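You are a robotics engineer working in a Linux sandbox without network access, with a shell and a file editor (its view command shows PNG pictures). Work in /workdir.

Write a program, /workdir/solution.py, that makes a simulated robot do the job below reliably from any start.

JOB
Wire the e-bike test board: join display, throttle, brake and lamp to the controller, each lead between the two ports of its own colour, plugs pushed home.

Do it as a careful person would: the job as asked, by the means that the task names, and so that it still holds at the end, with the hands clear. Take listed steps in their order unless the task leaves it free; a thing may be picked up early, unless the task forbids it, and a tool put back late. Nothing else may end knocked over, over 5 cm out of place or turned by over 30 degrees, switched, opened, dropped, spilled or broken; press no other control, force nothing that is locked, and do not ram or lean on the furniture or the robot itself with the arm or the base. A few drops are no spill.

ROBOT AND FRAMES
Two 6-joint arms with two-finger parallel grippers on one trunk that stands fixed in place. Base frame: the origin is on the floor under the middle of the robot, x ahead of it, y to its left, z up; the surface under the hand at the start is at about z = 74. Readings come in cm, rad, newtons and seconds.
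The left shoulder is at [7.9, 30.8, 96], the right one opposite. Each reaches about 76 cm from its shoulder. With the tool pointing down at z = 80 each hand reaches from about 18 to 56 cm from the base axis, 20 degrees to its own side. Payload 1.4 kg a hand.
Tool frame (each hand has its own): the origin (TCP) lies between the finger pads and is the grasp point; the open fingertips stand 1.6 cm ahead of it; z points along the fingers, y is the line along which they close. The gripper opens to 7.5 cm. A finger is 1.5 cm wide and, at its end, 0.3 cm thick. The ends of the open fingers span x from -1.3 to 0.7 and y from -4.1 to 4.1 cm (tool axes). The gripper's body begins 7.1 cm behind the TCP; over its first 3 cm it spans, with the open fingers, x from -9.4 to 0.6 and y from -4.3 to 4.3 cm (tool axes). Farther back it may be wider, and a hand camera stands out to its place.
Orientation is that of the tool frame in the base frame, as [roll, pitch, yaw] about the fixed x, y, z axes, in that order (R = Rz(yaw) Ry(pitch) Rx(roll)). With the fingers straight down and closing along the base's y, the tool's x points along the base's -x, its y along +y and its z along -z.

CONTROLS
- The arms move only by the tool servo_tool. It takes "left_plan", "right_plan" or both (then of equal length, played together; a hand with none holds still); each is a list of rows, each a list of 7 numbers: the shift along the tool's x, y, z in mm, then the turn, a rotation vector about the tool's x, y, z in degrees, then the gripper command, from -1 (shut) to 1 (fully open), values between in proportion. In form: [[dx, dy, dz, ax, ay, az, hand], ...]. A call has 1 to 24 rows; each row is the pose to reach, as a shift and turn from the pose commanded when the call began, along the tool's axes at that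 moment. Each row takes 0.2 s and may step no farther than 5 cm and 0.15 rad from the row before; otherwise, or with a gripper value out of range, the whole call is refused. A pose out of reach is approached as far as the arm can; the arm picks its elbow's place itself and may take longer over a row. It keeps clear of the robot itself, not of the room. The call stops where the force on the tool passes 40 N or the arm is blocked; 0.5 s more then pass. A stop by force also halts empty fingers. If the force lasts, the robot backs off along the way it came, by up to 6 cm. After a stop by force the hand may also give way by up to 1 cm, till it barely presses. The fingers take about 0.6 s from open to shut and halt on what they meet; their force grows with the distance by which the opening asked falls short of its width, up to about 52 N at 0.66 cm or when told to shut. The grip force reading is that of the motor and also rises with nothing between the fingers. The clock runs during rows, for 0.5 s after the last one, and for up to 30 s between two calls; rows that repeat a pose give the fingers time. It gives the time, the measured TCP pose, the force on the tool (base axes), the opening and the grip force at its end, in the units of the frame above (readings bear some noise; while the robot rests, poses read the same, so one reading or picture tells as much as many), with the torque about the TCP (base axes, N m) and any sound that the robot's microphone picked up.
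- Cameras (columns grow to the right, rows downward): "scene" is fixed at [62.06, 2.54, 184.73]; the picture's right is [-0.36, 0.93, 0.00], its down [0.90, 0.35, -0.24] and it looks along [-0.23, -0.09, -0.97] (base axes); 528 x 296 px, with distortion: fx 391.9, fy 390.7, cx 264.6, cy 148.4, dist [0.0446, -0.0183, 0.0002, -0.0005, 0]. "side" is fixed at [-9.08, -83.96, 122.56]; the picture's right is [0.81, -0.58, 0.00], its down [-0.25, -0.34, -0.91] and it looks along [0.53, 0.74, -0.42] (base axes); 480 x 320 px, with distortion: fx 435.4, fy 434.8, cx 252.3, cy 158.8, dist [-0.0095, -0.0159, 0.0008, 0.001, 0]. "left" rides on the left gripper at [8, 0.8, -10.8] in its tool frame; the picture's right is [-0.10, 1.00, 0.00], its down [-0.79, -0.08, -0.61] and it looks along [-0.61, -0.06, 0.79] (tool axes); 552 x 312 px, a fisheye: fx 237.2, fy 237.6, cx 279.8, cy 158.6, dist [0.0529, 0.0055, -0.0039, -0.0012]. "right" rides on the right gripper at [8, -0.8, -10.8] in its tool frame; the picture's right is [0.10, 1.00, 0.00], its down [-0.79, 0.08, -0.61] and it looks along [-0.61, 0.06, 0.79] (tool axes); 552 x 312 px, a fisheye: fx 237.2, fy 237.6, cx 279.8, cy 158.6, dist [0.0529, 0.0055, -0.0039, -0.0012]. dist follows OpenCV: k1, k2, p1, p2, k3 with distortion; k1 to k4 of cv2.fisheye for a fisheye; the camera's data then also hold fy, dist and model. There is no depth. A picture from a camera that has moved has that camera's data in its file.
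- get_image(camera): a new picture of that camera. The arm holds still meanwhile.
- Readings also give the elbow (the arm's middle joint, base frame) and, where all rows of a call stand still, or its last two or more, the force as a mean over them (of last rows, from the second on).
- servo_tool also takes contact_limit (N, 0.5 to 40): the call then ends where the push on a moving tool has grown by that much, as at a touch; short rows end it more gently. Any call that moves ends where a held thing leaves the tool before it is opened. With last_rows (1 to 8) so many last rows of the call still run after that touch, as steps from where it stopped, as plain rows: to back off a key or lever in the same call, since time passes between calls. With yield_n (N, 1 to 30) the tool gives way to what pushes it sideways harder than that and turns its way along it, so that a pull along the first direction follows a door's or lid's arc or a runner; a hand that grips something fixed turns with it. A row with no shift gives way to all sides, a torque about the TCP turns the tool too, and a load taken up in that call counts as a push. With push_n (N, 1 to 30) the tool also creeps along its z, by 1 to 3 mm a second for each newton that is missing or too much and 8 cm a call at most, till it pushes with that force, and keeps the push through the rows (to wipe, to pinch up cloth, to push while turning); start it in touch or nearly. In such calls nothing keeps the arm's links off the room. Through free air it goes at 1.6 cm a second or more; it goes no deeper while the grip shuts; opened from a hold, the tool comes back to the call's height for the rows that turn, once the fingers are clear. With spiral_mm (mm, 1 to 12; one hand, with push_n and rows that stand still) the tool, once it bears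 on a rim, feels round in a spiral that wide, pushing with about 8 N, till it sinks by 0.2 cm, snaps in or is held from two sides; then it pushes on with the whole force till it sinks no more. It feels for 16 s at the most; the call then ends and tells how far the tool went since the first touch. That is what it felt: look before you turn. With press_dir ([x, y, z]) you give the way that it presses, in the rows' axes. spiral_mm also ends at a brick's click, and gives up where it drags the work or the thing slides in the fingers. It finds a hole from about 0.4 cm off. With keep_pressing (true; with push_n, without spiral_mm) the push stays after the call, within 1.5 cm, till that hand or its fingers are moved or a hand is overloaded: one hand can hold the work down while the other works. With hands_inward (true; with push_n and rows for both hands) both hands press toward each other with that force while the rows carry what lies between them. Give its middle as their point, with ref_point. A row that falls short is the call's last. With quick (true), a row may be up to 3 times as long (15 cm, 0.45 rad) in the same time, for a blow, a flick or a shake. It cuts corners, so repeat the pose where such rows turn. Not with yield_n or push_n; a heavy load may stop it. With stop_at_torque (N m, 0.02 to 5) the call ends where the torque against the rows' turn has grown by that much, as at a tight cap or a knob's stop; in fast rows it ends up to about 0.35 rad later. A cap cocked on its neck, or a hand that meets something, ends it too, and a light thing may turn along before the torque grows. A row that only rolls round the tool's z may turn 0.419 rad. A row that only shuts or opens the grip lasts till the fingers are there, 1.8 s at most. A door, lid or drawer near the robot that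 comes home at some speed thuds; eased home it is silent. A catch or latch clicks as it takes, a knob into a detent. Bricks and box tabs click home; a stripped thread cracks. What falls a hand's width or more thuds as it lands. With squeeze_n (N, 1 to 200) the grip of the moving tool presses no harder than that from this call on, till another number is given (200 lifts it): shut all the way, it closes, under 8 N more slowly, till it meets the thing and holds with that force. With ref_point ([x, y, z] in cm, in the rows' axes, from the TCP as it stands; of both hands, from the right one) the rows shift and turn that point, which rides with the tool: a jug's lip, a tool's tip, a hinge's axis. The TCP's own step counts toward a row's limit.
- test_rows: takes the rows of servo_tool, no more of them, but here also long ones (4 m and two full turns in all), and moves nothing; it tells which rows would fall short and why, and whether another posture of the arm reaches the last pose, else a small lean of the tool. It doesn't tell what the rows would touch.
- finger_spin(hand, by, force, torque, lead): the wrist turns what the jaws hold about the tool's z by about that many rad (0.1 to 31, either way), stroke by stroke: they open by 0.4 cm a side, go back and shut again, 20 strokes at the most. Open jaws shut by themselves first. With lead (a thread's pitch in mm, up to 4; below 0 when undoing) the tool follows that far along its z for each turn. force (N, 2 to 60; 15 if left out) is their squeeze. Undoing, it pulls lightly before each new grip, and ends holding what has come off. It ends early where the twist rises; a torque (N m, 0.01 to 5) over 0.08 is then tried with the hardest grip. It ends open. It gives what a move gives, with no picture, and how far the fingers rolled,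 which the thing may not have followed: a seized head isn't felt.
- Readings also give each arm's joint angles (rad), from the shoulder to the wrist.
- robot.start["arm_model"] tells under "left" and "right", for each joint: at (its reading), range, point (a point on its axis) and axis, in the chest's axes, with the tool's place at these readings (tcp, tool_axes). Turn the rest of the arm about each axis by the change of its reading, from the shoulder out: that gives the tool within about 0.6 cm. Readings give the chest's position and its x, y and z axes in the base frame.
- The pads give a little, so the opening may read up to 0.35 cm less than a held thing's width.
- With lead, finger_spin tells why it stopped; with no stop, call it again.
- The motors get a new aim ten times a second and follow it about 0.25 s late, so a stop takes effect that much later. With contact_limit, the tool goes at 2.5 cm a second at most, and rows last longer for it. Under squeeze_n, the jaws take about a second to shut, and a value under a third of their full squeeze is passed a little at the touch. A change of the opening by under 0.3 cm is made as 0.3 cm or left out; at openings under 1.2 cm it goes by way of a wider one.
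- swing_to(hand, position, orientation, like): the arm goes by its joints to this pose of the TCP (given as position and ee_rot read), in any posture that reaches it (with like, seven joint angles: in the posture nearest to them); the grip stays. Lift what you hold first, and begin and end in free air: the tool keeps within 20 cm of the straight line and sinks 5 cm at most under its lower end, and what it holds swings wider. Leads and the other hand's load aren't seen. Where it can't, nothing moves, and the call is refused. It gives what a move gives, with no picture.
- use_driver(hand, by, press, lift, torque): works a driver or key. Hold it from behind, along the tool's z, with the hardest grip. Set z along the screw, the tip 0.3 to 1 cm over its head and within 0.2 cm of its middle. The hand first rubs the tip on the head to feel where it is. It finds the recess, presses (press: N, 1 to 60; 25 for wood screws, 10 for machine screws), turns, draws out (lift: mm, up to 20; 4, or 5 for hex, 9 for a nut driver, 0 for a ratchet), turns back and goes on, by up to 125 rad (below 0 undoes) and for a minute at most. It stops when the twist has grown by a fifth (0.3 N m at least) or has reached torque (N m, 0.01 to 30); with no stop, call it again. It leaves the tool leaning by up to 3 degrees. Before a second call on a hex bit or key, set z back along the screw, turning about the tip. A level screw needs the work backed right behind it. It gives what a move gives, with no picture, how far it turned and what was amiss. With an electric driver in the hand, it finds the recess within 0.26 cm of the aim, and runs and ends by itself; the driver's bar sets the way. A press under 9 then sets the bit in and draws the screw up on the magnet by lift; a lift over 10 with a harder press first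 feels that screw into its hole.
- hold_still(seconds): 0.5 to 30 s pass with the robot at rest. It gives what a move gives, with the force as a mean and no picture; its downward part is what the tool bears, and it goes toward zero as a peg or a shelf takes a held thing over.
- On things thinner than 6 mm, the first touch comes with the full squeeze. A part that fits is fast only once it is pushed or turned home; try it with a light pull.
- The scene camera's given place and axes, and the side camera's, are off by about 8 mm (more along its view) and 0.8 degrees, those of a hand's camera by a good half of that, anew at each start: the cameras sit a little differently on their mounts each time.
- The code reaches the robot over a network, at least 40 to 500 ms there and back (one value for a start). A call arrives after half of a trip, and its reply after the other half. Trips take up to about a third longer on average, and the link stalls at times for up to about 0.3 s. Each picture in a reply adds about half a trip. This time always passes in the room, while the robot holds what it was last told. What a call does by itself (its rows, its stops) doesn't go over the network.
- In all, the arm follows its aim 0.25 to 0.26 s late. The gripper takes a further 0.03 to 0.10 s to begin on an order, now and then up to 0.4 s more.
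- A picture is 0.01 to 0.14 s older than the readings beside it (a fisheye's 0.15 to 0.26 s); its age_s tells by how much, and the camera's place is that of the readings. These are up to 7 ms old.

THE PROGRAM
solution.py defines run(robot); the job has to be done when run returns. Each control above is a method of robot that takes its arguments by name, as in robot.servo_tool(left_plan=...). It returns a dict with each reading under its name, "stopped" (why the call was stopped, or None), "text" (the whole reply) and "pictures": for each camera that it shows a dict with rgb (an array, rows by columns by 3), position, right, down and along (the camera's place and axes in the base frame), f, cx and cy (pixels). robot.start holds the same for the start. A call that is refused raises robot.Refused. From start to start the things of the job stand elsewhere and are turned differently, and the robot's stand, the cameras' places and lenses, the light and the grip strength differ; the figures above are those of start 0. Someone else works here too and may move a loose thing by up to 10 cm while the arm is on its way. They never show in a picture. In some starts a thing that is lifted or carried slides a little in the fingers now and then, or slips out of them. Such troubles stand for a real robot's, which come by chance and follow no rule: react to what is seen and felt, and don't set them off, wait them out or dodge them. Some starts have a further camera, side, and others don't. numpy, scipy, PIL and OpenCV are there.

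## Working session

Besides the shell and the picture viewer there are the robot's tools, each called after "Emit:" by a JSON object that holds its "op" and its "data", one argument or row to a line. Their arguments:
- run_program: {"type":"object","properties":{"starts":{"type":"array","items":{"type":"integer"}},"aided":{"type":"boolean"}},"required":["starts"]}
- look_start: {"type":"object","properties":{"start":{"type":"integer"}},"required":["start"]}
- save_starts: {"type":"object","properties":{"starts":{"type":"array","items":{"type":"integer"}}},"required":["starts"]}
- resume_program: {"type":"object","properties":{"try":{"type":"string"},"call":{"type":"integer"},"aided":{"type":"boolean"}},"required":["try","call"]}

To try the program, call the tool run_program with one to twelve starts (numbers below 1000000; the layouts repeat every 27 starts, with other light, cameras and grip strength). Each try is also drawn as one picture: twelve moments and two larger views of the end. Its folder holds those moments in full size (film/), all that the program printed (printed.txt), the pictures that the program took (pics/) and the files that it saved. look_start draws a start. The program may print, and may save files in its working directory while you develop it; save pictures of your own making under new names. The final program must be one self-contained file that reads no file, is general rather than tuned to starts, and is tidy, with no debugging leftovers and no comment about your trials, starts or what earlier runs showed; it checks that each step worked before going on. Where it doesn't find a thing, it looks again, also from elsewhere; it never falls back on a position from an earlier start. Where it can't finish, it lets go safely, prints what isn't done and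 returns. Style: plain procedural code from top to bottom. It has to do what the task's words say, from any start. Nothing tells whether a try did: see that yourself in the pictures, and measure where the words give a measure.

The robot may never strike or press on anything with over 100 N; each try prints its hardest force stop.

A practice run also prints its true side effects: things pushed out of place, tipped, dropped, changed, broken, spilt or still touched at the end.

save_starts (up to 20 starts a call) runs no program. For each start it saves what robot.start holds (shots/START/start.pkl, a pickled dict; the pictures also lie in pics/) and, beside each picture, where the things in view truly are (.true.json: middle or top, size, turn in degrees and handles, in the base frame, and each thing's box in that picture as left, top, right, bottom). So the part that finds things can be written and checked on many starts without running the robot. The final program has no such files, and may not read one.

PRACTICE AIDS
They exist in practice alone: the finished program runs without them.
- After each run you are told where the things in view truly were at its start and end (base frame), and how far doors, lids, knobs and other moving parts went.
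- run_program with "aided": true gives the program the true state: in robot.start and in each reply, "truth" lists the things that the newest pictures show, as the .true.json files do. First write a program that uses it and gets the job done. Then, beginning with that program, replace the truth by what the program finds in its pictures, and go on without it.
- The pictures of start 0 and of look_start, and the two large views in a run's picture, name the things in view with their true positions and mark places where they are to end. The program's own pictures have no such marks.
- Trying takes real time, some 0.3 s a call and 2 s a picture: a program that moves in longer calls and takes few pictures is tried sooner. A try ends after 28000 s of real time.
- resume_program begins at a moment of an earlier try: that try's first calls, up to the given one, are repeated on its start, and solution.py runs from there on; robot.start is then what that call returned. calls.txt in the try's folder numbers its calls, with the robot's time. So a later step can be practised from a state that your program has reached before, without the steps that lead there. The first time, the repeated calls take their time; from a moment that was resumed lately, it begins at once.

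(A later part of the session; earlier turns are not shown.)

```bash
cd /workdir && cat dev/p2_vision.py
```

```text
# ======================================================================== pictures

def make_view(picture):
    """A picture with its colours balanced on the grey things in it.

    For each lead colour it has a mask, and a wider one that takes in the colour's shadows and highlights.
    """
    rgb = picture["rgb"].astype(np.float32)
    top = rgb.max(2)
    grey = (top > 70) & (top < 245) & (top - rgb.min(2) < 0.3 * top)
    grey[len(grey) // 2:] = False
    if grey.sum() > 500:
        rgb = rgb * (140 / np.median(rgb[grey], axis=0))
    hue, saturation, value = cv2.split(cv2.cvtColor(cv2.GaussianBlur(rgb, (0, 0), 0.5), cv2.COLOR_RGB2HSV))
    masks, shades = {}, {}
    for colour, (first_hue, last_hue, least_saturation, least_strength) in COLOUR_RANGES.items():
        in_range = (hue - first_hue) % 360 < last_hue - first_hue
        masks[colour] = in_range & (saturation > least_saturation) & (saturation * value > least_strength)
        pale = np.interp(value, [100, 170], [least_saturation, 0.22])
        shades[colour] = in_range & (saturation > pale) & (saturation * value > 18)
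    return {"rgb": rgb, "value": value, "masks": masks, "shades": shades, "dist": np.array(picture["dist"][:4]),
            "focal": np.array([picture["f"], picture["fy"]]), "centre": np.array([picture["cx"], picture["cy"]])}


def aim_view(view, arm, errors=None):
    """Put the camera's pose in the board frame into a view."""
    view["hand"] = place, axes = hand_pose(arm, errors=errors)
    view["place"], view["axes"] = place + axes @ arm["camera_place"], axes @ arm["camera_axes"]


def snapshot(arm):
    reply = arm["robot"].get_image(camera=arm["name"])
    arm["snapped"] |= "snap" in reply["text"]
    view = make_view(reply["pictures"][arm["name"]])
    aim_view(view, arm)
    record('pic', arm, reply, state={k: np.copy(arm[k]) for k in ('joints', 'errors', 'covariance', 'camera_place', 'camera_axes', 'last_look', 'gap')})  #dev
    return view


def stretch(view, angle):
    """Fisheye distortion factor at an angle off the camera's axis."""
    return np.polyval(np.r_[view["dist"][::-1], 1], angle * angle)


def project(view, points):
    local = (np.asarray(points) - view["place"]) @ view["axes"]
    radius = np.hypot(local[..., 0], local[..., 1]) + 1e-9
    angle = np.minimum(np.arctan2(radius, local[..., 2]), 1.6)
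    return local[..., :2] * (angle * stretch(view, angle) / radius)[..., None] * view["focal"] + view["centre"]


def rays(view, pixels):
    flat = (np.asarray(pixels, float) - view["centre"]) / view["focal"]
    radius = np.linalg.norm(flat, axis=-1) + 1e-9
    angle = radius
    for _ in range(8):
        angle = radius / stretch(view, angle)
    return np.concatenate([flat * (np.sin(angle) / radius)[..., None], np.cos(angle)[..., None]], -1) @ view["axes"].T


def at_height(view, pixels, height):
    ray = rays(view, pixels)
    return view["place"] + ray * ((height - view["place"][2]) / np.minimum(ray[..., 2], -1e-3))[..., None]


def in_picture(view, pixel, border):
    return np.all((pixel > border) & (pixel < np.array(view["value"].shape[::-1]) - border), axis=-1)


def sample(image, pixels):
    return map_coordinates(np.asarray(image, np.float32), [pixels[..., 1], pixels[..., 0]], order=1)


def sharpen_edges(view, colour, pixels, normals):
    """How far along each outward normal the colour falls off, to a fraction of a pixel."""
    steps = np.arange(-3, 3.1, 0.5)
    chroma = sample(view["rgb"] @ np.float32(CHROMA[colour]), pixels[:, None] + steps[:, None] * normals[:, None])
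    fall = chroma[:, :-2] - chroma[:, 2:]
    weights = np.maximum(fall - 0.4 * fall.max(1, keepdims=True), 0) + 1e-9
    return weights @ steps[1:-1] / weights.sum(1)


def behind_fingers(view, gap, points, margin=0.15):
    """Which points the hand's own fingers may hide."""
    place, axes = view["hand"]
    camera = axes.T @ (view["place"] - place)
    toward = (points - view["place"]) @ axes
    hidden = np.zeros(len(points), bool)
    for depth in (0.3, -0.3):
        share = (depth - camera[0]) / np.minimum(toward[:, 0], -1e-6)
        _, y, z = (camera + share[:, None] * toward).T
        back, out = FINGERTIP[2] - z, np.abs(y) - gap / 2
        hidden |= (share < 1) & (back > -margin) & (out > -margin) & (out < 0.3 + margin + 0.5 * back)
    return hidden


def plug_distance(origin, directions, centre, axis):
    """For each ray: its angular distance outside a plug's body, and the nearest point's place on the axis."""
    reach = directions @ (centre - origin)
    points = origin - centre + (reach[:, None] + np.linspace(-2, 2, 41))[..., None] * directions[:, None]
    station = points @ axis
    radius = np.sqrt(np.maximum((points * points).sum(-1) - station ** 2, 0))
    rounding = 0.15
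    side = radius - np.interp(station, np.linspace(-BODY_HALF, BODY_HALF, 7), BODY_RADII) + rounding
    end = np.abs(station) - BODY_HALF + rounding
    distance = np.hypot(np.maximum(side, 0), np.maximum(end, 0)) + np.minimum(np.maximum(side, end), 0) - rounding
    nearest = np.arange(len(directions)), distance.argmin(1)
    return distance[nearest] / np.abs(reach), station[nearest]


def seated_plug(port):
    return PORTS[port] - X * BODY_HALF, X


# ======================================================================== where the hand is

def measure_fingertips(arm, view):
    """Correct the camera's place on the hand from the two open fingertips.  Needs a light background."""
    place, axes = view["hand"]
    tips = []
    for side in (-1, 1):
        column, row = project(view, place + axes @ (FINGERTIP + Y * side * arm["gap"] / 2)).astype(int)
        left, top = column - 35, row - 30
        window = view["value"][top:top + 65, left:left + 70]
        light, dark = np.median(window[:12]), np.percentile(window[-10:], 15)
        if light < 95 or dark > 0.6 * light:
            return False
        fine = cv2.resize(window, None, fx=4, fy=4, interpolation=cv2.INTER_LINEAR) < (light + dark) / 2
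        coloured = np.any([mask[top:top + 65, left:left + 70] for mask in view["masks"].values()], axis=0)
        fine &= ~np.kron(coloured, np.ones((4, 4), bool))
        _, labels = cv2.connectedComponents(cv2.morphologyEx(np.uint8(fine), cv2.MORPH_OPEN, np.ones((5, 5))))
        finger = labels == np.bincount(labels[-1][labels[-1] > 0], minlength=1).argmax()
        apex = finger.any(1).argmax()
        if not 12 < apex < 200 or not 25 < finger[apex + 40].sum() < 90:
            return False
        inner = [np.flatnonzero(line)[-1 if side < 0 else 0] - side / 2 for line in finger[apex + 16:apex + 44]]
        tips.append([left + (np.median(inner) - 1.5) / 4, top + (apex - 2) / 4])
    first, second = rays(view, tips) @ axes
    ranges, miss = np.linalg.lstsq(np.c_[-first, second], Y * arm["gap"], rcond=None)[:2]
    camera = FINGERTIP - (ranges[0] * first + ranges[1] * second) / 2
    note('tips', np.array(tips).ravel(), camera, np.sqrt(miss))  #dev
    if miss[0] > 0.3 ** 2 or np.linalg.norm(camera - arm["camera_place"]) > 3.5:
        return False
    arm["camera_place"] = camera
    return True


def update_errors(arm, view, residuals):
    """Fit the arm's errors to residuals of the view.  Returns the fit's covariance and the residuals left."""
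    start = arm["errors"]

    def moved(change):
        aim_view(view, arm, start + change)
        return residuals()

    change, information, left = refine(moved, len(start), np.linalg.inv(arm["covariance"]), rounds=4)
    return start + change, np.linalg.inv(information), left


def doubt_board(arm, distance):
    """Allow for the board having slid about so far."""
    arm["covariance"] = arm["covariance"] + np.diag(np.r_[1, 1, 0, 1 / BOARD_HALF[1], np.zeros(18)] * distance) ** 2


def find_board(arm, view):
    """Rough fix on the board: match round coloured spots on a dark ground with the row of ports."""
    spots = []
    for colour, mask in view["masks"].items():
        for outline in cv2.findContours(np.uint8(mask), cv2.RETR_EXTERNAL, cv2.CHAIN_APPROX_NONE)[0]:
            if len(outline) < 12:
                continue
            pixel, size, _ = cv2.fitEllipse(outline)
            around = sample(view["value"], pixel + RING[:, 1:] * (0.5 * max(size) + 2.5))
            if cv2.contourArea(outline) > 0.68 * size[0] * size[1] > 15 and np.median(around) < 85:
                spots.append((colour, np.array(pixel), at_height(view, pixel, BOARD_TOP + PORTS[0, 2])))
    pairs = [(spot, port) for spot in spots for port in range(8) if PORT_COLOURS[port] == spot[0]]
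    best, best_score, board = [], 0, None
    for low, low_port in pairs:
        for high, high_port in pairs:
            span, true_span = high[2] - low[2], PORTS[high_port, 1] - PORTS[low_port, 1]
            if true_span < 10 or span[1] <= 0 or abs(np.linalg.norm(span) / true_span - 1) > 0.3:
                continue
            angle = np.arctan2(-span[0], span[1])
            expected = low[2] + np.outer(PORTS[:, 1] - PORTS[low_port, 1], span / true_span)
            misses = [np.linalg.norm(spot[2] - expected[port]) for spot, port in pairs]
            score = sum(max(0, 1 - (miss / 2.5) ** 2) for miss in misses)
            if score > best_score:
                best, best_score = [pair for pair, miss in zip(pairs, misses) if miss < 2.5], score
                board = np.r_[(low[2] - turn(Z * angle) @ PORTS[low_port])[:2], BOARD_TOP, angle]
    if len(best) < 5:
        return False
    before = arm["errors"], arm["covariance"]
    arm["errors"] = np.r_[board, arm["errors"][4:]]
    doubt_board(arm, 10)
    pixels, ports = np.array([spot[1] for spot, _ in best]), PORTS[[port for _, port in best]]
    errors, _, left = update_errors(arm, view, lambda: (project(view, ports) - pixels).ravel())
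    note('board', len(spots), len(best), errors[:4], np.abs(left).max())  #dev
    found = np.median(np.abs(left)) < 2.5
    arm["errors"], arm["covariance"] = (errors, arm["covariance"]) if found else before
    return found


def port_rim(view, port, gap, plugs, search):
    """Rim pixels of one port near where it is expected, with their normals and places; None if not seen."""
    centre, colour = PORTS[port], PORT_COLOURS[port]
    middle = project(view, centre)
    if unit(centre - view["place"])[0] < 0.25 or not in_picture(view, middle, 10):
        return None
    rim = centre + RING * PORT_RADIUS
    seen = ~behind_fingers(view, gap, rim)
    for plug in plugs:
        seen &= plug_distance(view["place"], unit(rim - view["place"]), *plug)[0] * view["focal"][0] > 2.5
    if seen.sum() < 9:
        return None
    edge = project(view, rim)
    tangents = np.roll(edge, -1, 0) - np.roll(edge, 1, 0)
    normals = unit(np.stack([tangents[:, 1], -tangents[:, 0]], 1))
    normals *= np.sign(((edge - middle) * normals).sum(1))[:, None]
    rim, edge, normals = rim[seen], edge[seen], normals[seen]
    shifts = np.mgrid[-search:search + 1, -search:search + 1].reshape(2, -1).T
    mask = view["masks"][colour]
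    inside, outside = edge - 1.8 * normals + shifts[:, None], edge + 2.4 * normals + shifts[:, None]
    fits = sample(mask, inside) * (1 - sample(mask, outside)) * (sample(view["value"], outside) < 110)
    scores = fits.mean(1)
    if scores.max() < 0.55:
        return None
    weights = np.maximum(scores - scores.max() + 0.08, 0)
    edge = edge + weights @ shifts / weights.sum()
    offsets = sharpen_edges(view, colour, edge, normals)
    good = (fits[scores.argmax()] > 0.4) & (np.abs(offsets) < 1.7)
    if good.sum() < 8:
        return None
    return (edge + offsets[:, None] * normals)[good], normals[good], rim[good]


def locate_hand(arm, view, plugs, held=None):
    """Improve the arm's errors from the ports in a view.  Returns how many ports it went by."""
    keep = np.ones(22)
    keep[PASSING] = np.exp(-0.05 - np.linalg.norm(arm["joints"] - arm["last_look"]) / 0.6)
    arm["errors"] = arm["errors"] * keep
    arm["covariance"] = arm["covariance"] * np.outer(keep, keep) + np.diag(SPREAD ** 2 * (1 - keep ** 2))
    arm["last_look"] = arm["joints"]
    aim_view(view, arm)
    result, count = None, 0
    for search in (7, 18, 2):
        if search == 18 and result:
            continue
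        in_hand = [(view["hand"][0] + view["hand"][1] @ held[0], view["hand"][1] @ held[1])] if held else []
        found = [port_rim(view, port, arm["gap"], plugs + in_hand, search) for port in range(8)]
        found = [rim for rim in found if rim]
        if not found:
            continue
        pixels, normals, points = (np.concatenate(part) for part in zip(*found))
        errors, covariance, left = update_errors(
            arm, view, lambda: ((project(view, points) - pixels) * normals).sum(1) / 0.7)
        if np.median(np.abs(left)) < 1:
            result, count = (errors, covariance), len(found)
    before = hand_pose(arm)  #dev
    if result:
        arm["errors"], arm["covariance"] = result
    aim_view(view, arm)
    note('locate', count, 'shift', view['hand'][0] - before[0], np.degrees(turn_vector(view['hand'][1] @ before[1].T)), 'res %.2f' % np.median(np.abs(left)) if count else '')  #dev
    return count


# ======================================================================== finding plugs

def plug_outline(view, centre, axis, start, end, radius):
    """Convex outline in the picture of a round piece of a plug."""
    first, second = across(axis)
    circle = radius * (np.outer(RING[::2, 1], first) + np.outer(RING[::2, 2], second))
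    points = np.vstack([centre + axis * start + circle, centre + axis * end + circle])
    return cv2.convexHull(np.float32(project(view, points)))[:, 0]


def match_plug(view, colour, near):
    """Best match of a lying plug close to a place: score, centre and axis."""
    pixel = project(view, near)
    scale = view["focal"][0] / np.linalg.norm(near - view["place"])
    half, slack = int(4.2 * scale) + 1, int(1.3 * scale) + 1
    corner = np.round(pixel).astype(int) - half
    size = (2 * (half + slack) + 1,) * 2
    coloured = cv2.getRectSubPix(np.float32(view["masks"][colour]), size, tuple(np.float64(corner + half)))
    value = cv2.getRectSubPix(view["value"], size, tuple(np.float64(corner + half)))
    dark = np.clip((85 - value) / 35, 0, 1) * (1 - coloured)
    best = (-1, None, None)
    for heading in range(0, 360, 10):
        axis = along(heading)
        parts = [(1, -BODY_HALF, BODY_HALF, 0.68), (2, SLEEVE_END, -BODY_HALF, 0.3), (3, -3.7, SLEEVE_END, 0.2)]
        if axis @ (near - view["place"]) < 0:
            parts.reverse()
        labels = np.zeros((2 * half + 1,) * 2, np.uint8)
        for label, start, end, radius in [(4, -BODY_HALF - 0.5, BODY_HALF + 0.5, 1.2)] + parts:
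            outline = plug_outline(view, near, axis, start, end, radius) - corner
            cv2.fillConvexPoly(labels, np.int32(outline * 16), label, shift=4)
        body, sleeve, cord, around = (np.float32((labels == k) / max(1, (labels == k).sum())) for k in (1, 2, 3, 4))
        scores = (cv2.matchTemplate(coloured, body - around + 0.15 * cord - 0.15 * sleeve, cv2.TM_CCORR)
                  + cv2.matchTemplate(np.float32(dark), 0.3 * sleeve, cv2.TM_CCORR))
        _, score, _, where = cv2.minMaxLoc(scores)
        if score > best[0]:
            best = (score, at_height(view, pixel + np.array(where) - slack, near[2]), axis)
    return best


def fit_plug(view, colour, centre, axis, spread, usable=None):
    """Fit a plug's outline to the edges of its colour.

    spread holds how far it may shift along three axes and lean along the last two; usable picks edge points
    by their rays and their stations on the axis.  Returns centre, axis and the number of points that fit.
    """
    mask, origin, focal = view["shades"][colour], view["place"], view["focal"][0]
    outlines = cv2.findContours(np.uint8(mask), cv2.RETR_LIST, cv2.CHAIN_APPROX_NONE)[0]
    pixels = np.vstack([outline[:, 0] for outline in outlines] + [np.zeros((0, 2), int)])
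    reach = 3.2 * focal / np.linalg.norm(centre - origin)
    pixels = pixels[np.linalg.norm(pixels - project(view, centre), axis=1) < reach]
    down, right = np.gradient(cv2.GaussianBlur(np.float32(mask), (0, 0), 1.3))
    normals = -np.stack([right[pixels[:, 1], pixels[:, 0]], down[pixels[:, 1], pixels[:, 0]]], 1)
    clear = np.linalg.norm(normals, axis=1) > 0.1
    if clear.sum() < 12:
        return centre, axis, 0
    pixels, normals = pixels[clear], unit(normals[clear])
    pixels = pixels + (0.5 + sharpen_edges(view, colour, pixels + 0.5 * normals, normals))[:, None] * normals
    directions, outward = rays(view, pixels), rays(view, pixels + normals)
    frame, shift_spread, lean_spread = spread
    prior = np.diag(1 / np.r_[shift_spread, lean_spread] ** 2)
    x, fitting = np.zeros(5), 0

    def pose(x):
        return centre + frame @ x[:3], unit(axis + frame[:, 1:] @ x[3:])

    for gate in (6, 3, 2):
        distance, station = plug_distance(origin, directions, *pose(x))
        rise = (plug_distance(origin, outward, *pose(x))[0] - distance) * focal
        chosen = (np.abs(distance) * focal < gate) & (rise > 0.75)
        if usable:
            chosen &= usable(directions, station)
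        if chosen.sum() < 12:
            return centre, axis, 0
        x, _, left = refine(lambda x: plug_distance(origin, directions[chosen], *pose(x))[0] * focal / 0.6, 5, prior, 8)
        fitting = int((np.abs(left) < 1.3).sum())
    return (*pose(x), fitting)


def plug_frame(axis):
    side = unit(np.cross(Z, axis))
    return np.stack([axis, side, np.cross(axis, side)], 1)


def ground(place):
    """Height of what lies under a place: the board, or the table beside it."""
    return 0.0 if np.all(np.abs(place[:2]) < BOARD_HALF) else -BOARD_THICKNESS


def distance_to_plug(points, plug, start=SLEEVE_END):
    """Distance from points to a plug's axis, taken from a station at its back to the front of its body."""
    centre, axis = plug
    stations = np.clip((points - centre) @ axis, start, BODY_HALF)
    return np.linalg.norm(points - centre - np.multiply.outer(stations, axis), axis=-1)


def lying_plug(view, colour, centre, axis):
    """Exact centre and axis of a plug that rests about there, or None.

    Its cord may hold its back up; that can be measured only from close by and in line with it.
    """
    sight = centre - view["place"]
    in_line = np.linalg.norm(sight) < 23 and abs(unit(sight) @ along(heading_of(axis))) > 0.7
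    for _ in range(2 if in_line else 1):
        spread = plug_frame(axis), [1, 1, 0.15], [0.3, 0.15 if in_line else 0.01]
        centre, axis, count = fit_plug(view, colour, centre, axis, spread)
        note('  fit', centre, '%.1f' % heading_of(axis), 'pitch %.1f' % np.degrees(np.arcsin(axis[2])), count, '%.1f' % (count * np.linalg.norm(sight) / view["focal"][0]))  #dev
        if count < (2.7 if in_line else 3.5) * view["focal"][0] / np.linalg.norm(sight):
            return None
        axis = axis if abs(axis[2]) > 0.13 else along(heading_of(axis))
        height = PLUG_RADIUS * np.hypot(*axis[:2]) + 1.45 * abs(axis[2])
        centre = at_height(view, project(view, centre), ground(centre) + height)
    return centre, axis


def lying_plugs(view, colour, plugged):
    """Loose plugs of a colour, the clearest first, as (centre, axis)."""
    seated = [seated_plug(port) for port in plugged]
    thickness = cv2.distanceTransform(np.uint8(view["masks"][colour]), cv2.DIST_L2, 5)
    rows, columns = np.nonzero((thickness > 2) & (thickness >= cv2.dilate(thickness, np.ones((5, 5)))))
    pixels = np.stack([columns, rows], 1)
    directions, places = rays(view, pixels), at_height(view, pixels, PLUG_RADIUS)
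    radii = thickness[rows, columns] * np.linalg.norm(places - view["place"], axis=1) / view["focal"][0]
    likely = (radii > 0.36) & (radii < 1.3) & np.all(np.abs(places[:, :2]) < BOARD_HALF + 8, axis=1)
    likely &= (places[:, 0] < FACE_X - 0.3) | (np.abs(places[:, 1]) > PORTS[-1, 1] + 4)
    for port in PORTS:
        likely &= np.linalg.norm(np.cross(directions, port - view["place"]), axis=1) > PORT_RADIUS
    for plug in seated:
        likely &= plug_distance(view["place"], directions, *plug)[0] > 0.01
    tried, found = [], []
    for near in places[likely][np.argsort(-radii[likely])]:
        if len(tried) == 8 or any(np.linalg.norm(near - other) < 1.3 for other in tried):
            continue
        tried.append(near)
        score, centre, axis = match_plug(view, colour, near)
        note('  cand', near, 'score %.2f' % score, centre, '%.0f' % heading_of(axis))  #dev
        if score > 0.65:
            found.append((score, centre, axis))
    plugs = []
    for _, centre, axis in sorted(found, key=lambda match: -match[0]):
        if all(distance_to_plug(centre, plug, -5) > 1.3 for plug in plugs):
            plugs += filter(None, [lying_plug(view, colour, centre, axis)])
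    return plugs[:2 - sum(PORT_COLOURS[port] == colour for port in plugged)]


def held_plug(view, colour, held, whole):
    """Where a plug now sits in the hand, as (centre, axis) in the hand's axes; None if it is not about there.

    Its back shows where it is, and by its size any large slide along the axis.  How far its front shows beyond
    the back tells its pitch, but that needs the whole plug clear of its port.
    """
    place, axes = view["hand"]
    centre, axis, side = place + axes @ held[0], axes @ held[1], axes[:, 1]
    up = unit(np.cross(axis, side))
    sight = unit(centre - axis * BODY_HALF - view["place"])
    spread = np.stack([sight, side, up], 1), [0.4, 0.3, 0.4], [0.003, 0.003]
    fits = [fit_plug(view, colour, centre + up * rise, axis, spread, lambda _, stations: stations < -0.9)
            for rise in (0, 0.4, -0.4)]
    seen, _, count = max(fits, key=lambda fit: fit[2])
    if count < 18:
        note('  held NONE', count)  #dev
        return None
    DEV['slide'] = (seen - centre) @ axis  #dev
    centre = seen - sight * np.clip((seen - centre) @ axis, -0.45, 0.05) / (sight @ axis)
    if whole:
        pitches = np.radians(np.arange(-15, 45, 0.5))[:, None]
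        back, ahead = centre - axis * BODY_HALF, axis * np.cos(pitches) + up * np.sin(pitches)
        rims = back + ahead * 2 * BODY_HALF + np.cross(ahead, side) * 0.68
        pixels = project(view, rims[:, None] + np.outer([-0.25, 0, 0.25], side))
        chroma = sample(view["rgb"] @ np.float32(CHROMA[colour]), pixels).mean(1)
        full = np.percentile(chroma, 90)
        edge = np.argmax(np.cumsum(chroma - full / 2))
        background = np.median(chroma[edge:edge + 20])
        edge = np.argmax(np.cumsum(chroma - (full + background) / 2))
        centre, axis = back + ahead[edge] * BODY_HALF, ahead[edge]
    note('  held', axes.T @ (centre - place), '%.1f' % np.degrees(np.arctan2(*(axes.T @ axis * [-1, 1, 1])[[2, 0]])), count, 'plug', centre, axis, 'slide %.2f' % DEV['slide'], truth_plugs(None, colour))  #dev
    return axes.T @ (centre - place), axes.T @ axis


def port_is_taken(view, port):
    """Whether a plug of its colour stands before a port and hides its hole."""
    body = seated_plug(port)[0] + np.array([[x, y, 0.3] for x in (-1.0, -0.6, -0.2) for y in (-0.3, 0, 0.3)])
    hole, mask = PORTS[port] + RING * 0.12, view["shades"][PORT_COLOURS[port]]
    return all(sample(mask, project(view, points)).mean() > 0.6 for points in (body, hole))


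def plug_standoff(view, port):
    """How far a plug in a port stands out from home; None where it cannot be measured."""
    colour, (home, axis) = PORT_COLOURS[port], seated_plug(port)
    spread, fits = (np.eye(3), [1, 0.2, 0.03], [0.08, 0.01]), []
    for standoff in (0.0, 0.5, 1.0):
        centre, _, count = fit_plug(view, colour, home - X * standoff, axis, spread, lambda _, stations: stations < 0)
        fits.append((count, home[0] - centre[0]))
    note('  in port', port, np.array(fits).ravel(), truth_plugs(None, colour))  #dev
    count, standoff = max(fits)
    return standoff if count >= 18 else None


def trace_cord(view, colour, plug):
    """Places along a plug's cord, each as the centre and axis of a plug that would lie there."""
    mask = cv2.GaussianBlur(np.float32(view["masks"][colour]), (0, 0), 1.5)
    heading, point = heading_of(plug[1]), plug[0] - plug[1] * 3.1
    places = []
    for _ in range(10):
        point[2] = ground(point) + 0.25
        places.append((point + Z * (PLUG_RADIUS - 0.25), along(heading)))
        headings = heading + np.arange(-40, 41, 5)
        lines = np.array([point - np.outer(np.linspace(0.8, 2.4, 5), along(each)) for each in headings])
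        scores = sample(mask, project(view, lines)).mean(1)
        if scores.max() < 0.25:
            break
        heading = headings[scores.argmax()]
        point = point - along(heading)
    return places


def free_room(view, points, but=None):
    """Distance from points on the board to the nearest lead or plug, but for those near one plug."""
    clutter = [np.full((1, 2), 1e3)]
    for colour, mask in view["masks"].items():
        places = at_height(view, np.argwhere(mask)[:, ::-1], 0.3)[:, :2]
        if but and but[0] == colour:
            places = places[np.linalg.norm(places - but[1][:2], axis=1) > 5]
        clutter.append(places)
    room = cKDTree(np.vstack(clutter)).query(points[..., :2])[0]
    return room * in_picture(view, project(view, points), 12)
```

```bash
cd /workdir && sed -n 1,330p dev/p3_job.py
```

```text
# ======================================================================== planning

def hand_at(tip, axes):
    """The hand's pose with its fingertips at a point."""
    return tip - axes @ FINGERTIP, axes


def grip_pose(plug, grip, above=0.0):
    """Pose of the hand round a plug, or above that.  A grip is the hand's tilt and turn from the plug, in degrees."""
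    (centre, axis), (tilt, twist) = plug, grip
    tilt = tilt + np.degrees(np.arcsin(axis[2])) * np.cos(np.radians(twist))
    tip = centre - plug_frame(axis) @ [GRIP_BACK, 0, PLUG_RADIUS]
    return hand_at(tip + Z * above, attitude(heading_of(axis) + twist, tilt))


def grip_opening(grip):
    return 3.0 + 2.5 * abs(np.sin(np.radians(grip[1])))


def hand_hull(opening):
    """Points on the outside of the fingers, the gripper and its camera, in the hand's axes."""
    half, points = opening / 2, []
    fingers = [(-0.6, 0.6, half + 0.3, 1.6), (-9.4, 0.6, 4.3, -7.1), (-9.4, 2.5, 4.3, -17)]
    camera = [(6.0, 8.5, 1.2, -10), (6.0, 8.5, 1.2, -12)]
    for first, last in [fingers[:2], fingers[1:], camera]:
        for front, back, width, z in np.linspace(first, last, 9):
            points += [(x, y, z) for x in np.linspace(front, back, 5) for y in (-width, width)]
    return np.array(points)


def fits(arm, pose, plugs, opening=3.0):
    """Whether the arm reaches a pose, clear of the robot's body, the boxes and some plugs."""
    points = pose[0] + hand_hull(opening) @ pose[1].T
    x, y, z = points.T
    row = np.abs(y) < PORTS[-1, 1] + 3.5
    if np.any(row & ((x > FACE_X - 0.1) & (z < BOX_TOP + 0.6) | (x > PARTS_X - 0.6) & (z < PARTS_TOP + 1))):
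        return False
    in_base = to_base(arm, points)
    if np.any((in_base[:, 0] < BEAM_X) & (in_base[:, 2] < BEAM_TOP)):
        return False
    if any(distance_to_plug(points, plug).min() < PLUG_RADIUS + 0.5 for plug in plugs):
        return False
    joints, miss = joints_for(arm, *pose, arm["zero"])
    return miss < 0.05 and np.all(np.abs(joints - arm["limits"]) > 0.07) and joints[2] > 0.55


def can_grip(arm, plug, grip, others):
    return all(fits(arm, grip_pose(plug, grip, above), others, grip_opening(grip)) for above in (0, 6))


def plugging_grip(arm, plug, others, most_twist):
    """A grip with the tilted hand that plugs in, or None.  Closing fingers turn a plug that lies a little askew."""
    heading = heading_of(plug[1])
    for twist in range(0, most_twist + 1, 4):
        grip = PLUG_TILT, -twist * np.sign(heading)
        if abs(heading) - twist < 110 and can_grip(arm, plug, grip, others):
            return grip
    return None


def plan_shift(arm, view, colour, plug, others, far_end, twist):
    """A steep grip on a plug and a place to lay it where the tilted hand can get at it; or None.

    The cords are springy, so the move is kept small.  A hand that faces backward has to let go there, so then the
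    plug has to lie in line with its cord.
    """
    grips = [(tilt, twist) for tilt in (12, 0, -12, 25) if can_grip(arm, plug, (tilt, twist), others)]
    spots = np.array([[x, plug[0][1] + y, PLUG_RADIUS] for x in np.arange(-8, 4.1, 0.5) for y in range(-14, 15)])
    spots = spots[np.abs(spots[:, 1]) < BOARD_HALF[1] - 3]
    cord = unit(spots - plug[0] + plug[1] * 10)
    options = []
    for heading in range(-90, 91, 10) if grips else ():
        axis = along(heading)
        side, turned = np.cross(Z, axis), np.degrees(np.arccos(np.clip(axis @ plug[1], -1, 1)))
        footprint = np.array([axis * 1.2, -axis * 1.2, side * 1.3 - axis * 0.4, -side * 1.3 - axis * 0.4])
        room = free_room(view, spots[:, None] * [1, 1, 0] + footprint, (colour, plug[0])).min(1)
        costs = 0.3 * np.linalg.norm(spots - plug[0], axis=1) + turned / 30 - 2.5 * np.minimum(room, 1.6)
        if twist:
            costs += np.degrees(np.arccos(np.clip(cord @ axis, -1, 1))) / 8
        if far_end:
            span = np.linalg.norm(spots + axis * SLEEVE_END - (far_end[0] + far_end[1] * SLEEVE_END), axis=1)
            costs += np.maximum(span - LEAD_SPAN, 0)
        options += [(cost, spot, heading) for cost, spot in zip(costs, spots) if turned < 150]
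    tried = set()
    for cost, spot, heading in sorted(options, key=lambda option: option[0]):
        region, goal = (heading, spot[0] // 1.5, spot[1] // 3), (spot, along(heading))
        if region in tried:
            continue
        tried.add(region)
        if all(plugging_grip(arm, (spot + X * astray, goal[1]), others, 0) for astray in (-0.7, 0.7)):
            halfway = (plug[0] + spot) / 2, unit(plug[1] + goal[1])
            for grip in grips:
                if can_grip(arm, goal, grip, others) and fits(arm, grip_pose(halfway, grip, 5), []):
                    note('plan', grip, spot, heading, 'cost %.1f' % cost, len(grips))  #dev
                    return grip, goal
    return None


# ======================================================================== looking

def seated_plugs(plugged):
    return [seated_plug(port) for port in plugged]


def look(arm, plugged, held=None):
    view = snapshot(arm)
    view["ports"] = locate_hand(arm, view, seated_plugs(plugged), held)
    return view


def lift_clear(arm, height=9.0):
    """Raise the fingertips straight up, and a little back from the boxes."""
    place, axes = hand_pose(arm)
    rise = height - (place + axes @ FINGERTIP)[2]
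    if rise > 1:
        move(arm, (place + Z * rise - X * np.clip(place[0] - 3, 0, 3), axes), step=2)


def search_board(arm, plugged):
    """Find the board from high up, without counting on where it was."""
    for x, y, z in ((31, 16, 92), (28, 8, 94), (34, 22, 94), (27, 20, 98)):
        move(arm, from_base(arm, np.array([x, arm["side"] * y, z]), attitude(0, 32)))
        view = snapshot(arm)
        if find_board(arm, view) and locate_hand(arm, view, seated_plugs(plugged)) >= 4:
            return True
    return False


def look_over(arm, y, plugged, tilt=18):
    """Go to a place high over the board's front and take a picture.  Finds the board anew if it has moved."""
    lift_clear(arm)
    for again in (False, True):
        move(arm, (np.array([-9.0, y, 16.0]), attitude(0, tilt)))
        if arm["adrift"]:
            swing(arm, arm["joints"])
        view, board = look(arm, plugged), arm["errors"][BOARD]
        if view["ports"] >= 3 or again or not search_board(arm, plugged):
            return view
        arm["other"]["errors"][BOARD] += arm["errors"][BOARD] - board
        doubt_board(arm["other"], 1)


def stand_by(arm):
    lift_clear(arm)
    move(arm, (np.array([-10.0, arm["side"] * 34, 20.0]), attitude(0, 12)))


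def calibrate(arm):
    """Measure the camera's place on the hand, find the board, and learn the arm's errors on its ports."""
    side = arm["side"]
    for x, y in ((27, 20), (30, 26), (32, 12), (26, 8)):
        move(arm, (np.array([x, side * y, 88.0]), attitude(0, 5)))
        if measure_fingertips(arm, snapshot(arm)):
            break
    else:
        return False
    if not search_board(arm, []):
        return False
    move(arm, (np.array([0.0, side * 17, 7.0]), attitude(0, PLUG_TILT)))
    return look(arm, [])["ports"] >= 3


def find_plug(arm, port, plugged):
    """Look for the loose plug that is to go into a port.  Returns the view, it, and its lead's other end.

    Of two plugs side by side the one nearer to the boxes goes to the controller, or the cord would cross itself.
    A plug that was just laid down for this port comes before any other.
    """
    colour = PORT_COLOURS[port]
    ends = [other for other in range(8) if PORT_COLOURS[other] == colour]
    seated = seated_plugs(other for other in ends if other in plugged)
    middle, result = PORTS[ends, 1].mean() + 3 * arm["side"], None
    nearer = 1 if any(port == pair[0] for pair in LEADS.values()) else -1
    for shift, tilt in ((0, 18), (12, 10), (-12, 10), (0, 0)):
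        view = look_over(arm, middle + shift * arm["side"], plugged, tilt)
        loose = lying_plugs(view, colour, plugged)
        loose.sort(key=lambda plug: abs(plug[0][1] - PORTS[port, 1]) - nearer * plug[0][0])
        loose.sort(key=lambda plug: np.linalg.norm(plug[0] - arm["laid"]) > 3.5)
        if loose:
            result = view, loose[0], (seated + loose[1:] + [None])[0]
            if result[2]:
                break
    return result


def inspect_port(arm, port, plugged):
    """Look down on a port.  Returns how far its plug is seen to stand out from home, or None if it has none."""
    lift_clear(arm)
    arm["opening"], plugged, taken = 5.0, plugged + [port], False
    for shift, tilt in ((0, 10), (4, 10), (-3, 16), (3, 20)):
        pose = np.array([0.0, PORTS[port, 1] + shift * arm["side"], 10.0]), attitude(0, tilt)
        if not fits(arm, pose, []):
            continue
        move(arm, pose)
        view = look(arm, plugged)
        note('  taken', port, view['ports'], port_is_taken(view, port))  #dev
        if not view["ports"]:
            look_over(arm, PORTS[port, 1], plugged)
        elif port_is_taken(view, port):
            taken, standoff = True, plug_standoff(view, port)
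            if standoff is not None:
                return standoff
    return 0.0 if taken else None


# ======================================================================== handling plugs

def take_plug(arm, colour, plug, grip, plugged):
    """Close the fingers on a lying plug.  Returns its pose in the hand's axes, or None."""
    arm["opening"], heights = grip_opening(grip), (11, 6.5)
    for _ in range(3):
        if not move(arm, *(grip_pose(plug, grip, above) for above in heights)):
            return None
        expected, loose = plug, lying_plugs(look(arm, plugged), colour, plugged)
        loose = [seen for seen in loose if np.linalg.norm(seen[0] - expected[0]) < 2.5]
        note('take', grip, expected[0], loose[:1], truth_plugs(arm, colour))  #dev
        if not loose:
            return None
        plug, heights = loose[0], (6.5,)
        if plug[1] @ expected[1] > 0.99:
            break
        if not can_grip(arm, plug, grip, seated_plugs(plugged)):
            return None
    if not move(arm, grip_pose(plug, grip, 2.2), step=1.5):
        return None
    seen = lying_plug(look(arm, plugged), colour, *plug)
    if not seen:
        return None
    side = plug_frame(plug[1])[:, 1]
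    plug = plug[0] + side * (side @ (seen[0] - plug[0])), plug[1]
    if not move(arm, grip_pose(plug, grip, -0.1), step=1.5, learn=False):
        return None
    return close_on(arm, plug)


def close_on(arm, plug):
    place, axes = hand_pose(arm)
    set_opening(arm, 0.0)
    held = axes.T @ (plug[0] - place) * [1, 0, 1], unit(axes.T @ plug[1] * [1, 0, 1])
    note('closed', arm['gap'], held[0], 'tip z %.2f' % (place + axes @ FINGERTIP)[2], arm['force'])  #dev
    if holds_plug(arm):
        return held
    set_opening(arm, 3.0)
    return None


def holds_plug(arm):
    return PLUG_GAP[0] < arm["gap"] < PLUG_GAP[1]


def lay_down(arm):
    """Set a held plug on the board, clear of the boxes, and let go of it."""
    if holds_plug(arm):
        place, axes = hand_pose(arm)
        tip = place + axes @ FINGERTIP
        tip[0] = min(tip[0], 1.0)
        move(arm, hand_at(tip, axes), hand_at(tip * [1, 1, 0] + Z * 0.3, axes), step=1.5, learn=False)
    set_opening(arm, 2.6)


def tilt_round(arm, plug, grip):
    """Tilt the hand round a held plug that rests on the board.  Returns its new pose in the hand, or None.

    The fingers open only a crack, or the cord would turn the plug back.
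    """
    set_opening(arm, 1.8)
    tilts, ahead = np.linspace(grip[0], PLUG_TILT, 4)[1:], (plug[0] + plug[1] * 0.1, plug[1])
    poses = [grip_pose(ahead, (tilt, 0), 0.15) for tilt in tilts] + [grip_pose(ahead, (PLUG_TILT, 0), -0.1)]
    return close_on(arm, plug) if move(arm, *poses, step=1.5, learn=False) else None


def drag_clear(arm, view, colour, plug, others):
    """Pull a plug that the fingers cannot get at into the open, by its cord."""
    grips = [(tilt, twist) for twist in (0, 180, 25, -25, 155, -155, 50, -50, 130, -130) for tilt in (12, 25, 43, -12)]
    pull = np.clip([0.5 - plug[0][0], np.clip(plug[0][1] + 2 * plug[1][1], -38, 38) - plug[0][1], 0], -5, 5)
    for cord in trace_cord(view, colour, plug):
        goal = (cord[0] + pull) * [1, 1, 0] + Z * (ground(cord[0] + pull) + PLUG_RADIUS), cord[1]
        for grip in grips:
            if can_grip(arm, cord, grip, others) and can_grip(arm, goal, grip, []):
                note('drag', cord[0], grip, pull)  #dev
                arm["opening"] = grip_opening(grip)
                if move(arm, *(grip_pose(cord, grip, above) for above in (11, 4, 1, 0.4, 0)), step=2, learn=False):
                    set_opening(arm, 0.0)
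                    note('  cord gap', arm['gap'])  #dev
                    poses = grip_pose(cord, grip, 1.5), grip_pose(goal, grip, 1.5), grip_pose(goal, grip, 0.4)
                    move(arm, *poses, step=1.5, learn=False)
                set_opening(arm, 2.6)
                return


def usual_hold():
    """Centre and axis, in the hand's axes, of a plug that is held for plugging in."""
    place, axes = grip_pose((np.zeros(3), X), (PLUG_TILT, 0))
    return -axes.T @ place, axes.T @ X


def obstacles(view, plug, plugged):
    loose = [other for colour in CHROMA for other in lying_plugs(view, colour, plugged)]
    return seated_plugs(plugged) + [other for other in loose if np.linalg.norm(other[0] - plug[0]) > 1]


def fetch_plug(arm, port, plugged, attempt):
    """Find the plug for a port and get it into the hand for plugging in.  Returns its pose there, or None.

    Later attempts go about it in other ways, and every fourth one only moves the plug elsewhere.
    """
    colour, found = PORT_COLOURS[port], find_plug(arm, port, plugged)
    if found is None:
        note('NOT FOUND')  #dev
        return None
    view, plug, far_end = found
    others, plan = obstacles(view, plug, plugged), None
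    if attempt % 4 < 3:
        grip = plugging_grip(arm, plug, others, 12 if attempt % 4 == 2 else 28)
        if grip:
            return take_plug(arm, colour, plug, grip, plugged)
        for twist in (0, 180):
            plan = plan or plan_shift(arm, view, colour, plug, others, far_end, twist)
    if plan is None:
        drag_clear(arm, view, colour, plug, others)
        return None
    grip, goal = plan
    if take_plug(arm, colour, plug, grip, plugged) is None:
        return None
    arm["laid"] = goal[0]
    (place, axes), lift = hand_pose(arm), np.clip(np.linalg.norm(goal[0] - plug[0]), 1.5, 5)
    poses = (place + Z * lift, axes), grip_pose(goal, grip, lift), grip_pose(goal, grip)
    if not move(arm, *poses, step=1.5, learn=False) or not holds_plug(arm):
```

```bash
cd /workdir && sed -n 331,620p dev/p3_job.py
```

```text
        return None
    if grip[1] == 0:
        return tilt_round(arm, goal, grip)
    set_opening(arm, 2.6)
    return None


def take_from_port(arm, port, standoff, plugged):
    """Close the fingers on a plug that hangs in its port.  Returns its pose in the hand, or None."""
    held, arm["opening"] = usual_hold(), 3.0
    place, axes = pin_at(held, PORTS[port] + X * (PIN_END - BODY_HALF - standoff))
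    if not move(arm, (place + [-4, 0, 6], axes), (place + [-1.5, 0, 2.5], axes), step=2):
        return None
    if look(arm, plugged + [port])["ports"] < 2 or not move(arm, (place, axes), step=1):
        return None
    set_opening(arm, 0.0)
    return held if holds_plug(arm) else None


def pin_at(held, point):
    """Pose of the hand that points a held plug at the boxes, with the end of its pin at a point."""
    axes = attitude(0, PLUG_TILT)
    axes = turn(np.cross(axes @ held[1], X)) @ axes
    return point - axes @ (held[0] + held[1] * PIN_END), axes


def pin_offset(arm, held, port):
    """Where the end of a held plug's pin is, from the middle of a port."""
    place, axes = hand_pose(arm)
    return place + axes @ (held[0] + held[1] * PIN_END) - PORTS[port]


def check_grip(arm, port, held, plugged, whole):
    """Look at the ports and the held plug.  Returns its pose in the hand, or None if it cannot go in so."""
    if not holds_plug(arm):
        return None
    view = look(arm, plugged, held)
    held = held_plug(view, PORT_COLOURS[port], held, whole)
    if held is None or view["ports"] < 2:
        return None
    tilt = np.degrees(np.arctan2(held[1][2], -held[1][0]))
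    depth = (FINGERTIP - held[0]) @ np.cross(Y, held[1])
    note('  grip tilt %.1f depth %.2f' % (tilt, depth), 'pin', pin_offset(arm, held, port))  #dev
    return held if -9 < tilt - PLUG_TILT < 14 else None


def pointing_into(arm, held, port):
    """Pose in the hand of a plug with its pin in a port: it runs from its back, which is seen, to the hole."""
    place, axes = hand_pose(arm)
    back = held[0] - held[1] * BODY_HALF
    axis = axes.T @ unit(X * (BODY_HALF + PIN_END) + (PORTS[port] - place - axes @ back) * [0, 1, 1])
    return back + axis * BODY_HALF, axis


def back_offset(arm, held, port):
    """How far the back of a held plug is off a port's axis."""
    place, axes = hand_pose(arm)
    return np.linalg.norm((place + axes @ (held[0] - held[1] * BODY_HALF) - PORTS[port])[1:])


# ======================================================================== plugging in

def hold_board(arm, port, plugged):
    """Press the shut fingers on a free spot of the board beside a port, drawing it toward the robot."""
    side, y = arm["side"], PORTS[port, 1] + 22 * arm["side"]
    arm["opening"], arm["rest"] = 0.0, arm["aim"]
    x = max(-10.0, 31 - to_base(arm, Y * y)[0])
    for back, tilt in ((0, 20), (0, 30), (3, 30), (6, 32), (9, 35), (12, 35)):
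        axes, middle = attitude(-65 * side, tilt), np.array([x, y + back * side, 0])
        if all(fits(arm, hand_at(middle + offset, axes), []) for offset in (Z * 9, X * 2 - Y * side)):
            break
    if not move(arm, hand_at(middle + Z * 9 + Y * 4 * side, axes)):
        return False
    spots = middle + np.array([[dx, dy * side, 0] for dx in range(-3, 6) for dy in range(7)])
    room = free_room(look(arm, plugged), spots)
    costs = 0.15 * np.linalg.norm(spots - middle, axis=1) - np.minimum(room, 3)
    spot = next((spot for spot in spots[np.argsort(costs)] if fits(arm, hand_at(spot, axes), [])), middle)
    if not move(arm, *(hand_at(spot + Z * z, axes) for z in (4, 1, 0.6, 0.3, 0, -0.3)), step=1.5, learn=False):
        return False
    arm["rest"] = joints = arm["joints"]
    down, back = (spring(arm, joints, force, FINGERTIP) for force in (-22 * Z, -9 * X))
    share = bearable(arm, joints, down + back)
    pressed = send(arm, [joints + down * share, joints + (down + back) * share])
    place, axes = hand_pose(arm)
    note('holder', spot, tilt, 'share %.2f' % share, place + axes @ FINGERTIP - spot, arm['force'])  #dev
    return pressed and arm["force"][2] > 8


def release_board(arm):
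    """Take the holding hand away.  A stop of the other hand may already have ended its push."""
    if arm["rest"] is None:
        return
    take_readings(arm, arm["robot"].hold_still(seconds=0.5))
    record('hold', arm, {}); note('  release', arm['force'])  #dev
    if arm["force"][2] > 6:
        send(arm, [arm["rest"]])
    elif not np.allclose(arm["aim"], arm["rest"], atol=0.05):
        arm["aim"], arm["adrift"] = arm["joints"], True
    arm["rest"] = None
    stand_by(arm)
    if arm["adrift"]:
        swing(arm, arm["joints"])
    for each in (arm, arm["other"]):
        doubt_board(each, 0.2)


def start_pin(arm, port, held, plugged):
    """Line a held plug up with a port and bring its pin into the mouth.  Returns its pose in the hand."""
    above = [pin_at(held, PORTS[port] + [-2.5, 0, 0.5])] if pin_offset(arm, held, port)[0] < -2 else []
    move(arm, *above, pin_at(held, PORTS[port] - X * 1.3), step=1)
    held = check_grip(arm, port, held, plugged, False)
    if held is None or pin_offset(arm, held, port)[0] > 0:
        return held
    for depth in (-0.9, -0.6, -0.6, -0.6, -0.6):
        move(arm, pin_at(held, PORTS[port] + X * depth), step=1)
        note('  pin', pin_offset(arm, held, port))  #dev
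        if depth > -0.9 and np.abs(pin_offset(arm, held, port)[1:]).max() < 0.1:
            break
    held = check_grip(arm, port, held, plugged, False)
    if held is None:
        return None
    for depth in (-0.25, 0.1, 0.35):
        move(arm, pin_at(held, PORTS[port] + X * depth), step=1, learn=False)
        note('  pin', pin_offset(arm, held, port), arm['force'])  #dev
    return check_grip(arm, port, held, plugged, False)


def push(arm, port, held, depth, force):
    """Push a plug along its port's axis with a force.  Returns whether the arm kept that up.

    The soft wrist would tip the plug, so every joint is aimed ahead by just its share of the push.  What the arm
    cannot keep up is given for a moment only; where even that will stop it, this last push is made the harder.
    """
    joints, _ = joints_for(arm, *pin_at(held, PORTS[port] + X * (depth + 0.1)), arm["joints"])
    onward, _ = joints_for(arm, *pin_at(held, PORTS[port] + X * (depth + 0.6)), joints)
    offset = spring(arm, joints, X * force, held[0] + held[1] * PIN_END) + np.where(onward > arm["joints"], *arm["lag"])
    share = bearable(arm, joints, offset)
    peak = min(force + 6, PUSHES[-1]) / force if share < 0.86 else 1
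    played = send(arm, [joints + offset * peak] * 2 + [joints + offset * share])
    note('push', force, 'share %.2f' % share, pin_offset(arm, held, port), arm['force'])  #dev
    return played


def push_home(arm, port, held, plugged):
    """Push a started plug straight in, harder step by step.  Returns whether it was heard or seen to snap.

    The arm bends under the load, which a look at the ports after each step makes up for.
    """
    unloaded, jumped = (arm["errors"], arm["covariance"].copy()), False
    depth = start = pin_offset(arm, held, port)[0]
    for force in PUSHES:
        if not push(arm, port, held, depth, force) or arm["snapped"] or jumped:
            break
        arm["covariance"][PASSING, PASSING] += np.diag(SPREAD[PASSING] ** 2)
        now = check_grip(arm, port, held, plugged, False)
        if now is None or back_offset(arm, now, port) > 0.45 or arm["snapped"]:
            break
        held = pointing_into(arm, now, port)
        before, depth = depth, pin_offset(arm, held, port)[0]
        jumped = force >= 9 and depth > max(before + 0.28, 0.55)
        beside_hole = force >= 12 and depth < min(start + 0.1, 0.25)
        if beside_hole:
            break
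    if arm["snapped"]:
        depth += 0.5
        if arm["force"][0] < -6:
            push(arm, port, held, depth, min(force + 4, 21))
    arm["errors"], arm["covariance"] = unloaded
    joints, _ = joints_for(arm, *pin_at(held, PORTS[port] + X * depth), arm["joints"])
    send(arm, [joints + arm["lag"].mean(0)] * 2)
    note('PUSHED', port, 'force', force, 'snapped', arm['snapped'], 'jumped' * int(jumped), 'depth %.2f' % depth)  #dev
    arm["snapped"] |= jumped
    return arm["snapped"]


def stays_in(arm, port, held):
    """Draw a held plug lightly back from a port.  Returns whether the port keeps hold of it."""
    if pin_offset(arm, held, port)[0] < -1:
        return False
    move(arm, pin_at(held, PORTS[port] - X * 1.5), step=1, learn=False)
    note('PULLED', pin_offset(arm, held, port), arm['force'])  #dev
    if pin_offset(arm, held, port)[0] < 0:
        return False
    send(arm, [arm["joints"] + arm["lag"].mean(0)] * 2)
    return True


def insert_plug(arm, port, held, plugged, whole):
    """Have the board held and push a plug in.  Returns whether it is fast there; only then the fingers let go."""
    arm["snapped"] = False
    seen = hold_board(arm["other"], port, plugged) and check_grip(arm, port, held, plugged, whole)
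    started = seen and start_pin(arm, port, seen, plugged)
    fast = (started and push_home(arm, port, started, plugged)) or stays_in(arm, port, started or held)
    if fast:
        set_opening(arm, 2.8)
    release_board(arm["other"])
    return fast


def carry_to_port(arm, port, held, plugged):
    """Lift a held plug over the leads to just before its port.  Returns its pose in the hand, or None."""
    place, axes = hand_pose(arm)
    if move(arm, (place + Z * 6, axes), pin_at(held, PORTS[port] + [-4, 2.5 * arm["side"], 4.5]), step=2):
        return check_grip(arm, port, held, plugged, True)
    return None


def lay_ready(arm, port, plugged):
    """Lay the plug for a port on the board before it."""
    for attempt in range(3):
        note('=== PORT', port, 'ready')  #dev
        held = fetch_plug(arm, port, plugged, attempt)
        place, axes = hand_pose(arm)
        carried = held and move(arm, (place + Z * 6, axes), pin_at(held, PORTS[port] + [-5, 0, 4.5]), step=2)
        lay_down(arm)
        if carried:
            return


def plug_in(arm, port, standoff, plugged, attempt):
    """One try at a port, with the plug that hangs in it or one from the board.  Returns whether it was left there."""
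    if standoff is None:
        held = fetch_plug(arm, port, plugged, attempt)
    else:
        held = take_from_port(arm, port, standoff, plugged)
        if held and insert_plug(arm, port, held, plugged, False):
            return True
    for _ in range(3):
        held = held and carry_to_port(arm, port, held, plugged)
        if held and insert_plug(arm, port, held, plugged, True):
            return True
    lay_down(arm)
    return False


def connect(arm, port, standoff, plugged):
    """Get a plug home in a port, and add the port to those plugged.  Every try begins with a new look.

    A plug is home when it has snapped and sits flush.  Where the two disagree it is pushed once more.
    """
    snapped, pushes = False, 0
    for attempt in range(DEV.get('tries', 12)):
        note('=== PORT', port, standoff); checkpoint(arm, plugged)  #dev
        if plug_in(arm, port, standoff, plugged, attempt):
            snapped, pushes = snapped or arm["snapped"], pushes + 1
        elif standoff is None:
            continue
        standoff = inspect_port(arm, port, plugged)
        if standoff is None:
            snapped, pushes = False, 0
        elif (snapped and standoff < FLUSH) or (pushes > 1 and standoff < (2 * FLUSH if snapped else FLUSH)):
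            plugged.append(port)
            arm["laid"] = np.full(3, np.inf)
            return


def get_ready(left, right):
    for arm in (left, right):
        swing(arm, joints_for(arm, np.array([25, arm["side"] * 38, 97.0]), attitude(0, 10), arm["joints"])[0])
    for arm in (right, left):
        if not calibrate(arm):
            return False
        stand_by(arm)
    return True


def wire_board(left, right, plugged):
    """Plug in every lead, then go over all ports again and put right what has come loose."""
    for checking in (False, True):
        for arm in (left, right):
            for port in PORT_ORDER[arm["name"]]:
                if port in plugged and not checking: continue  #dev
                standoff = inspect_port(arm, port, plugged) if checking else None
                if port in plugged:
                    if standoff is not None and standoff < 1.5 * FLUSH:
                        continue
                    plugged.remove(port)
                connect(arm, port, standoff, plugged)
                if port not in plugged: return print('FAILED', port)  #dev
                if port in LAY_READY_AFTER and not checking:
                    lay_ready(arm, LAY_READY_AFTER[port], plugged)
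            stand_by(arm)
    print('done', plugged)  #dev
```

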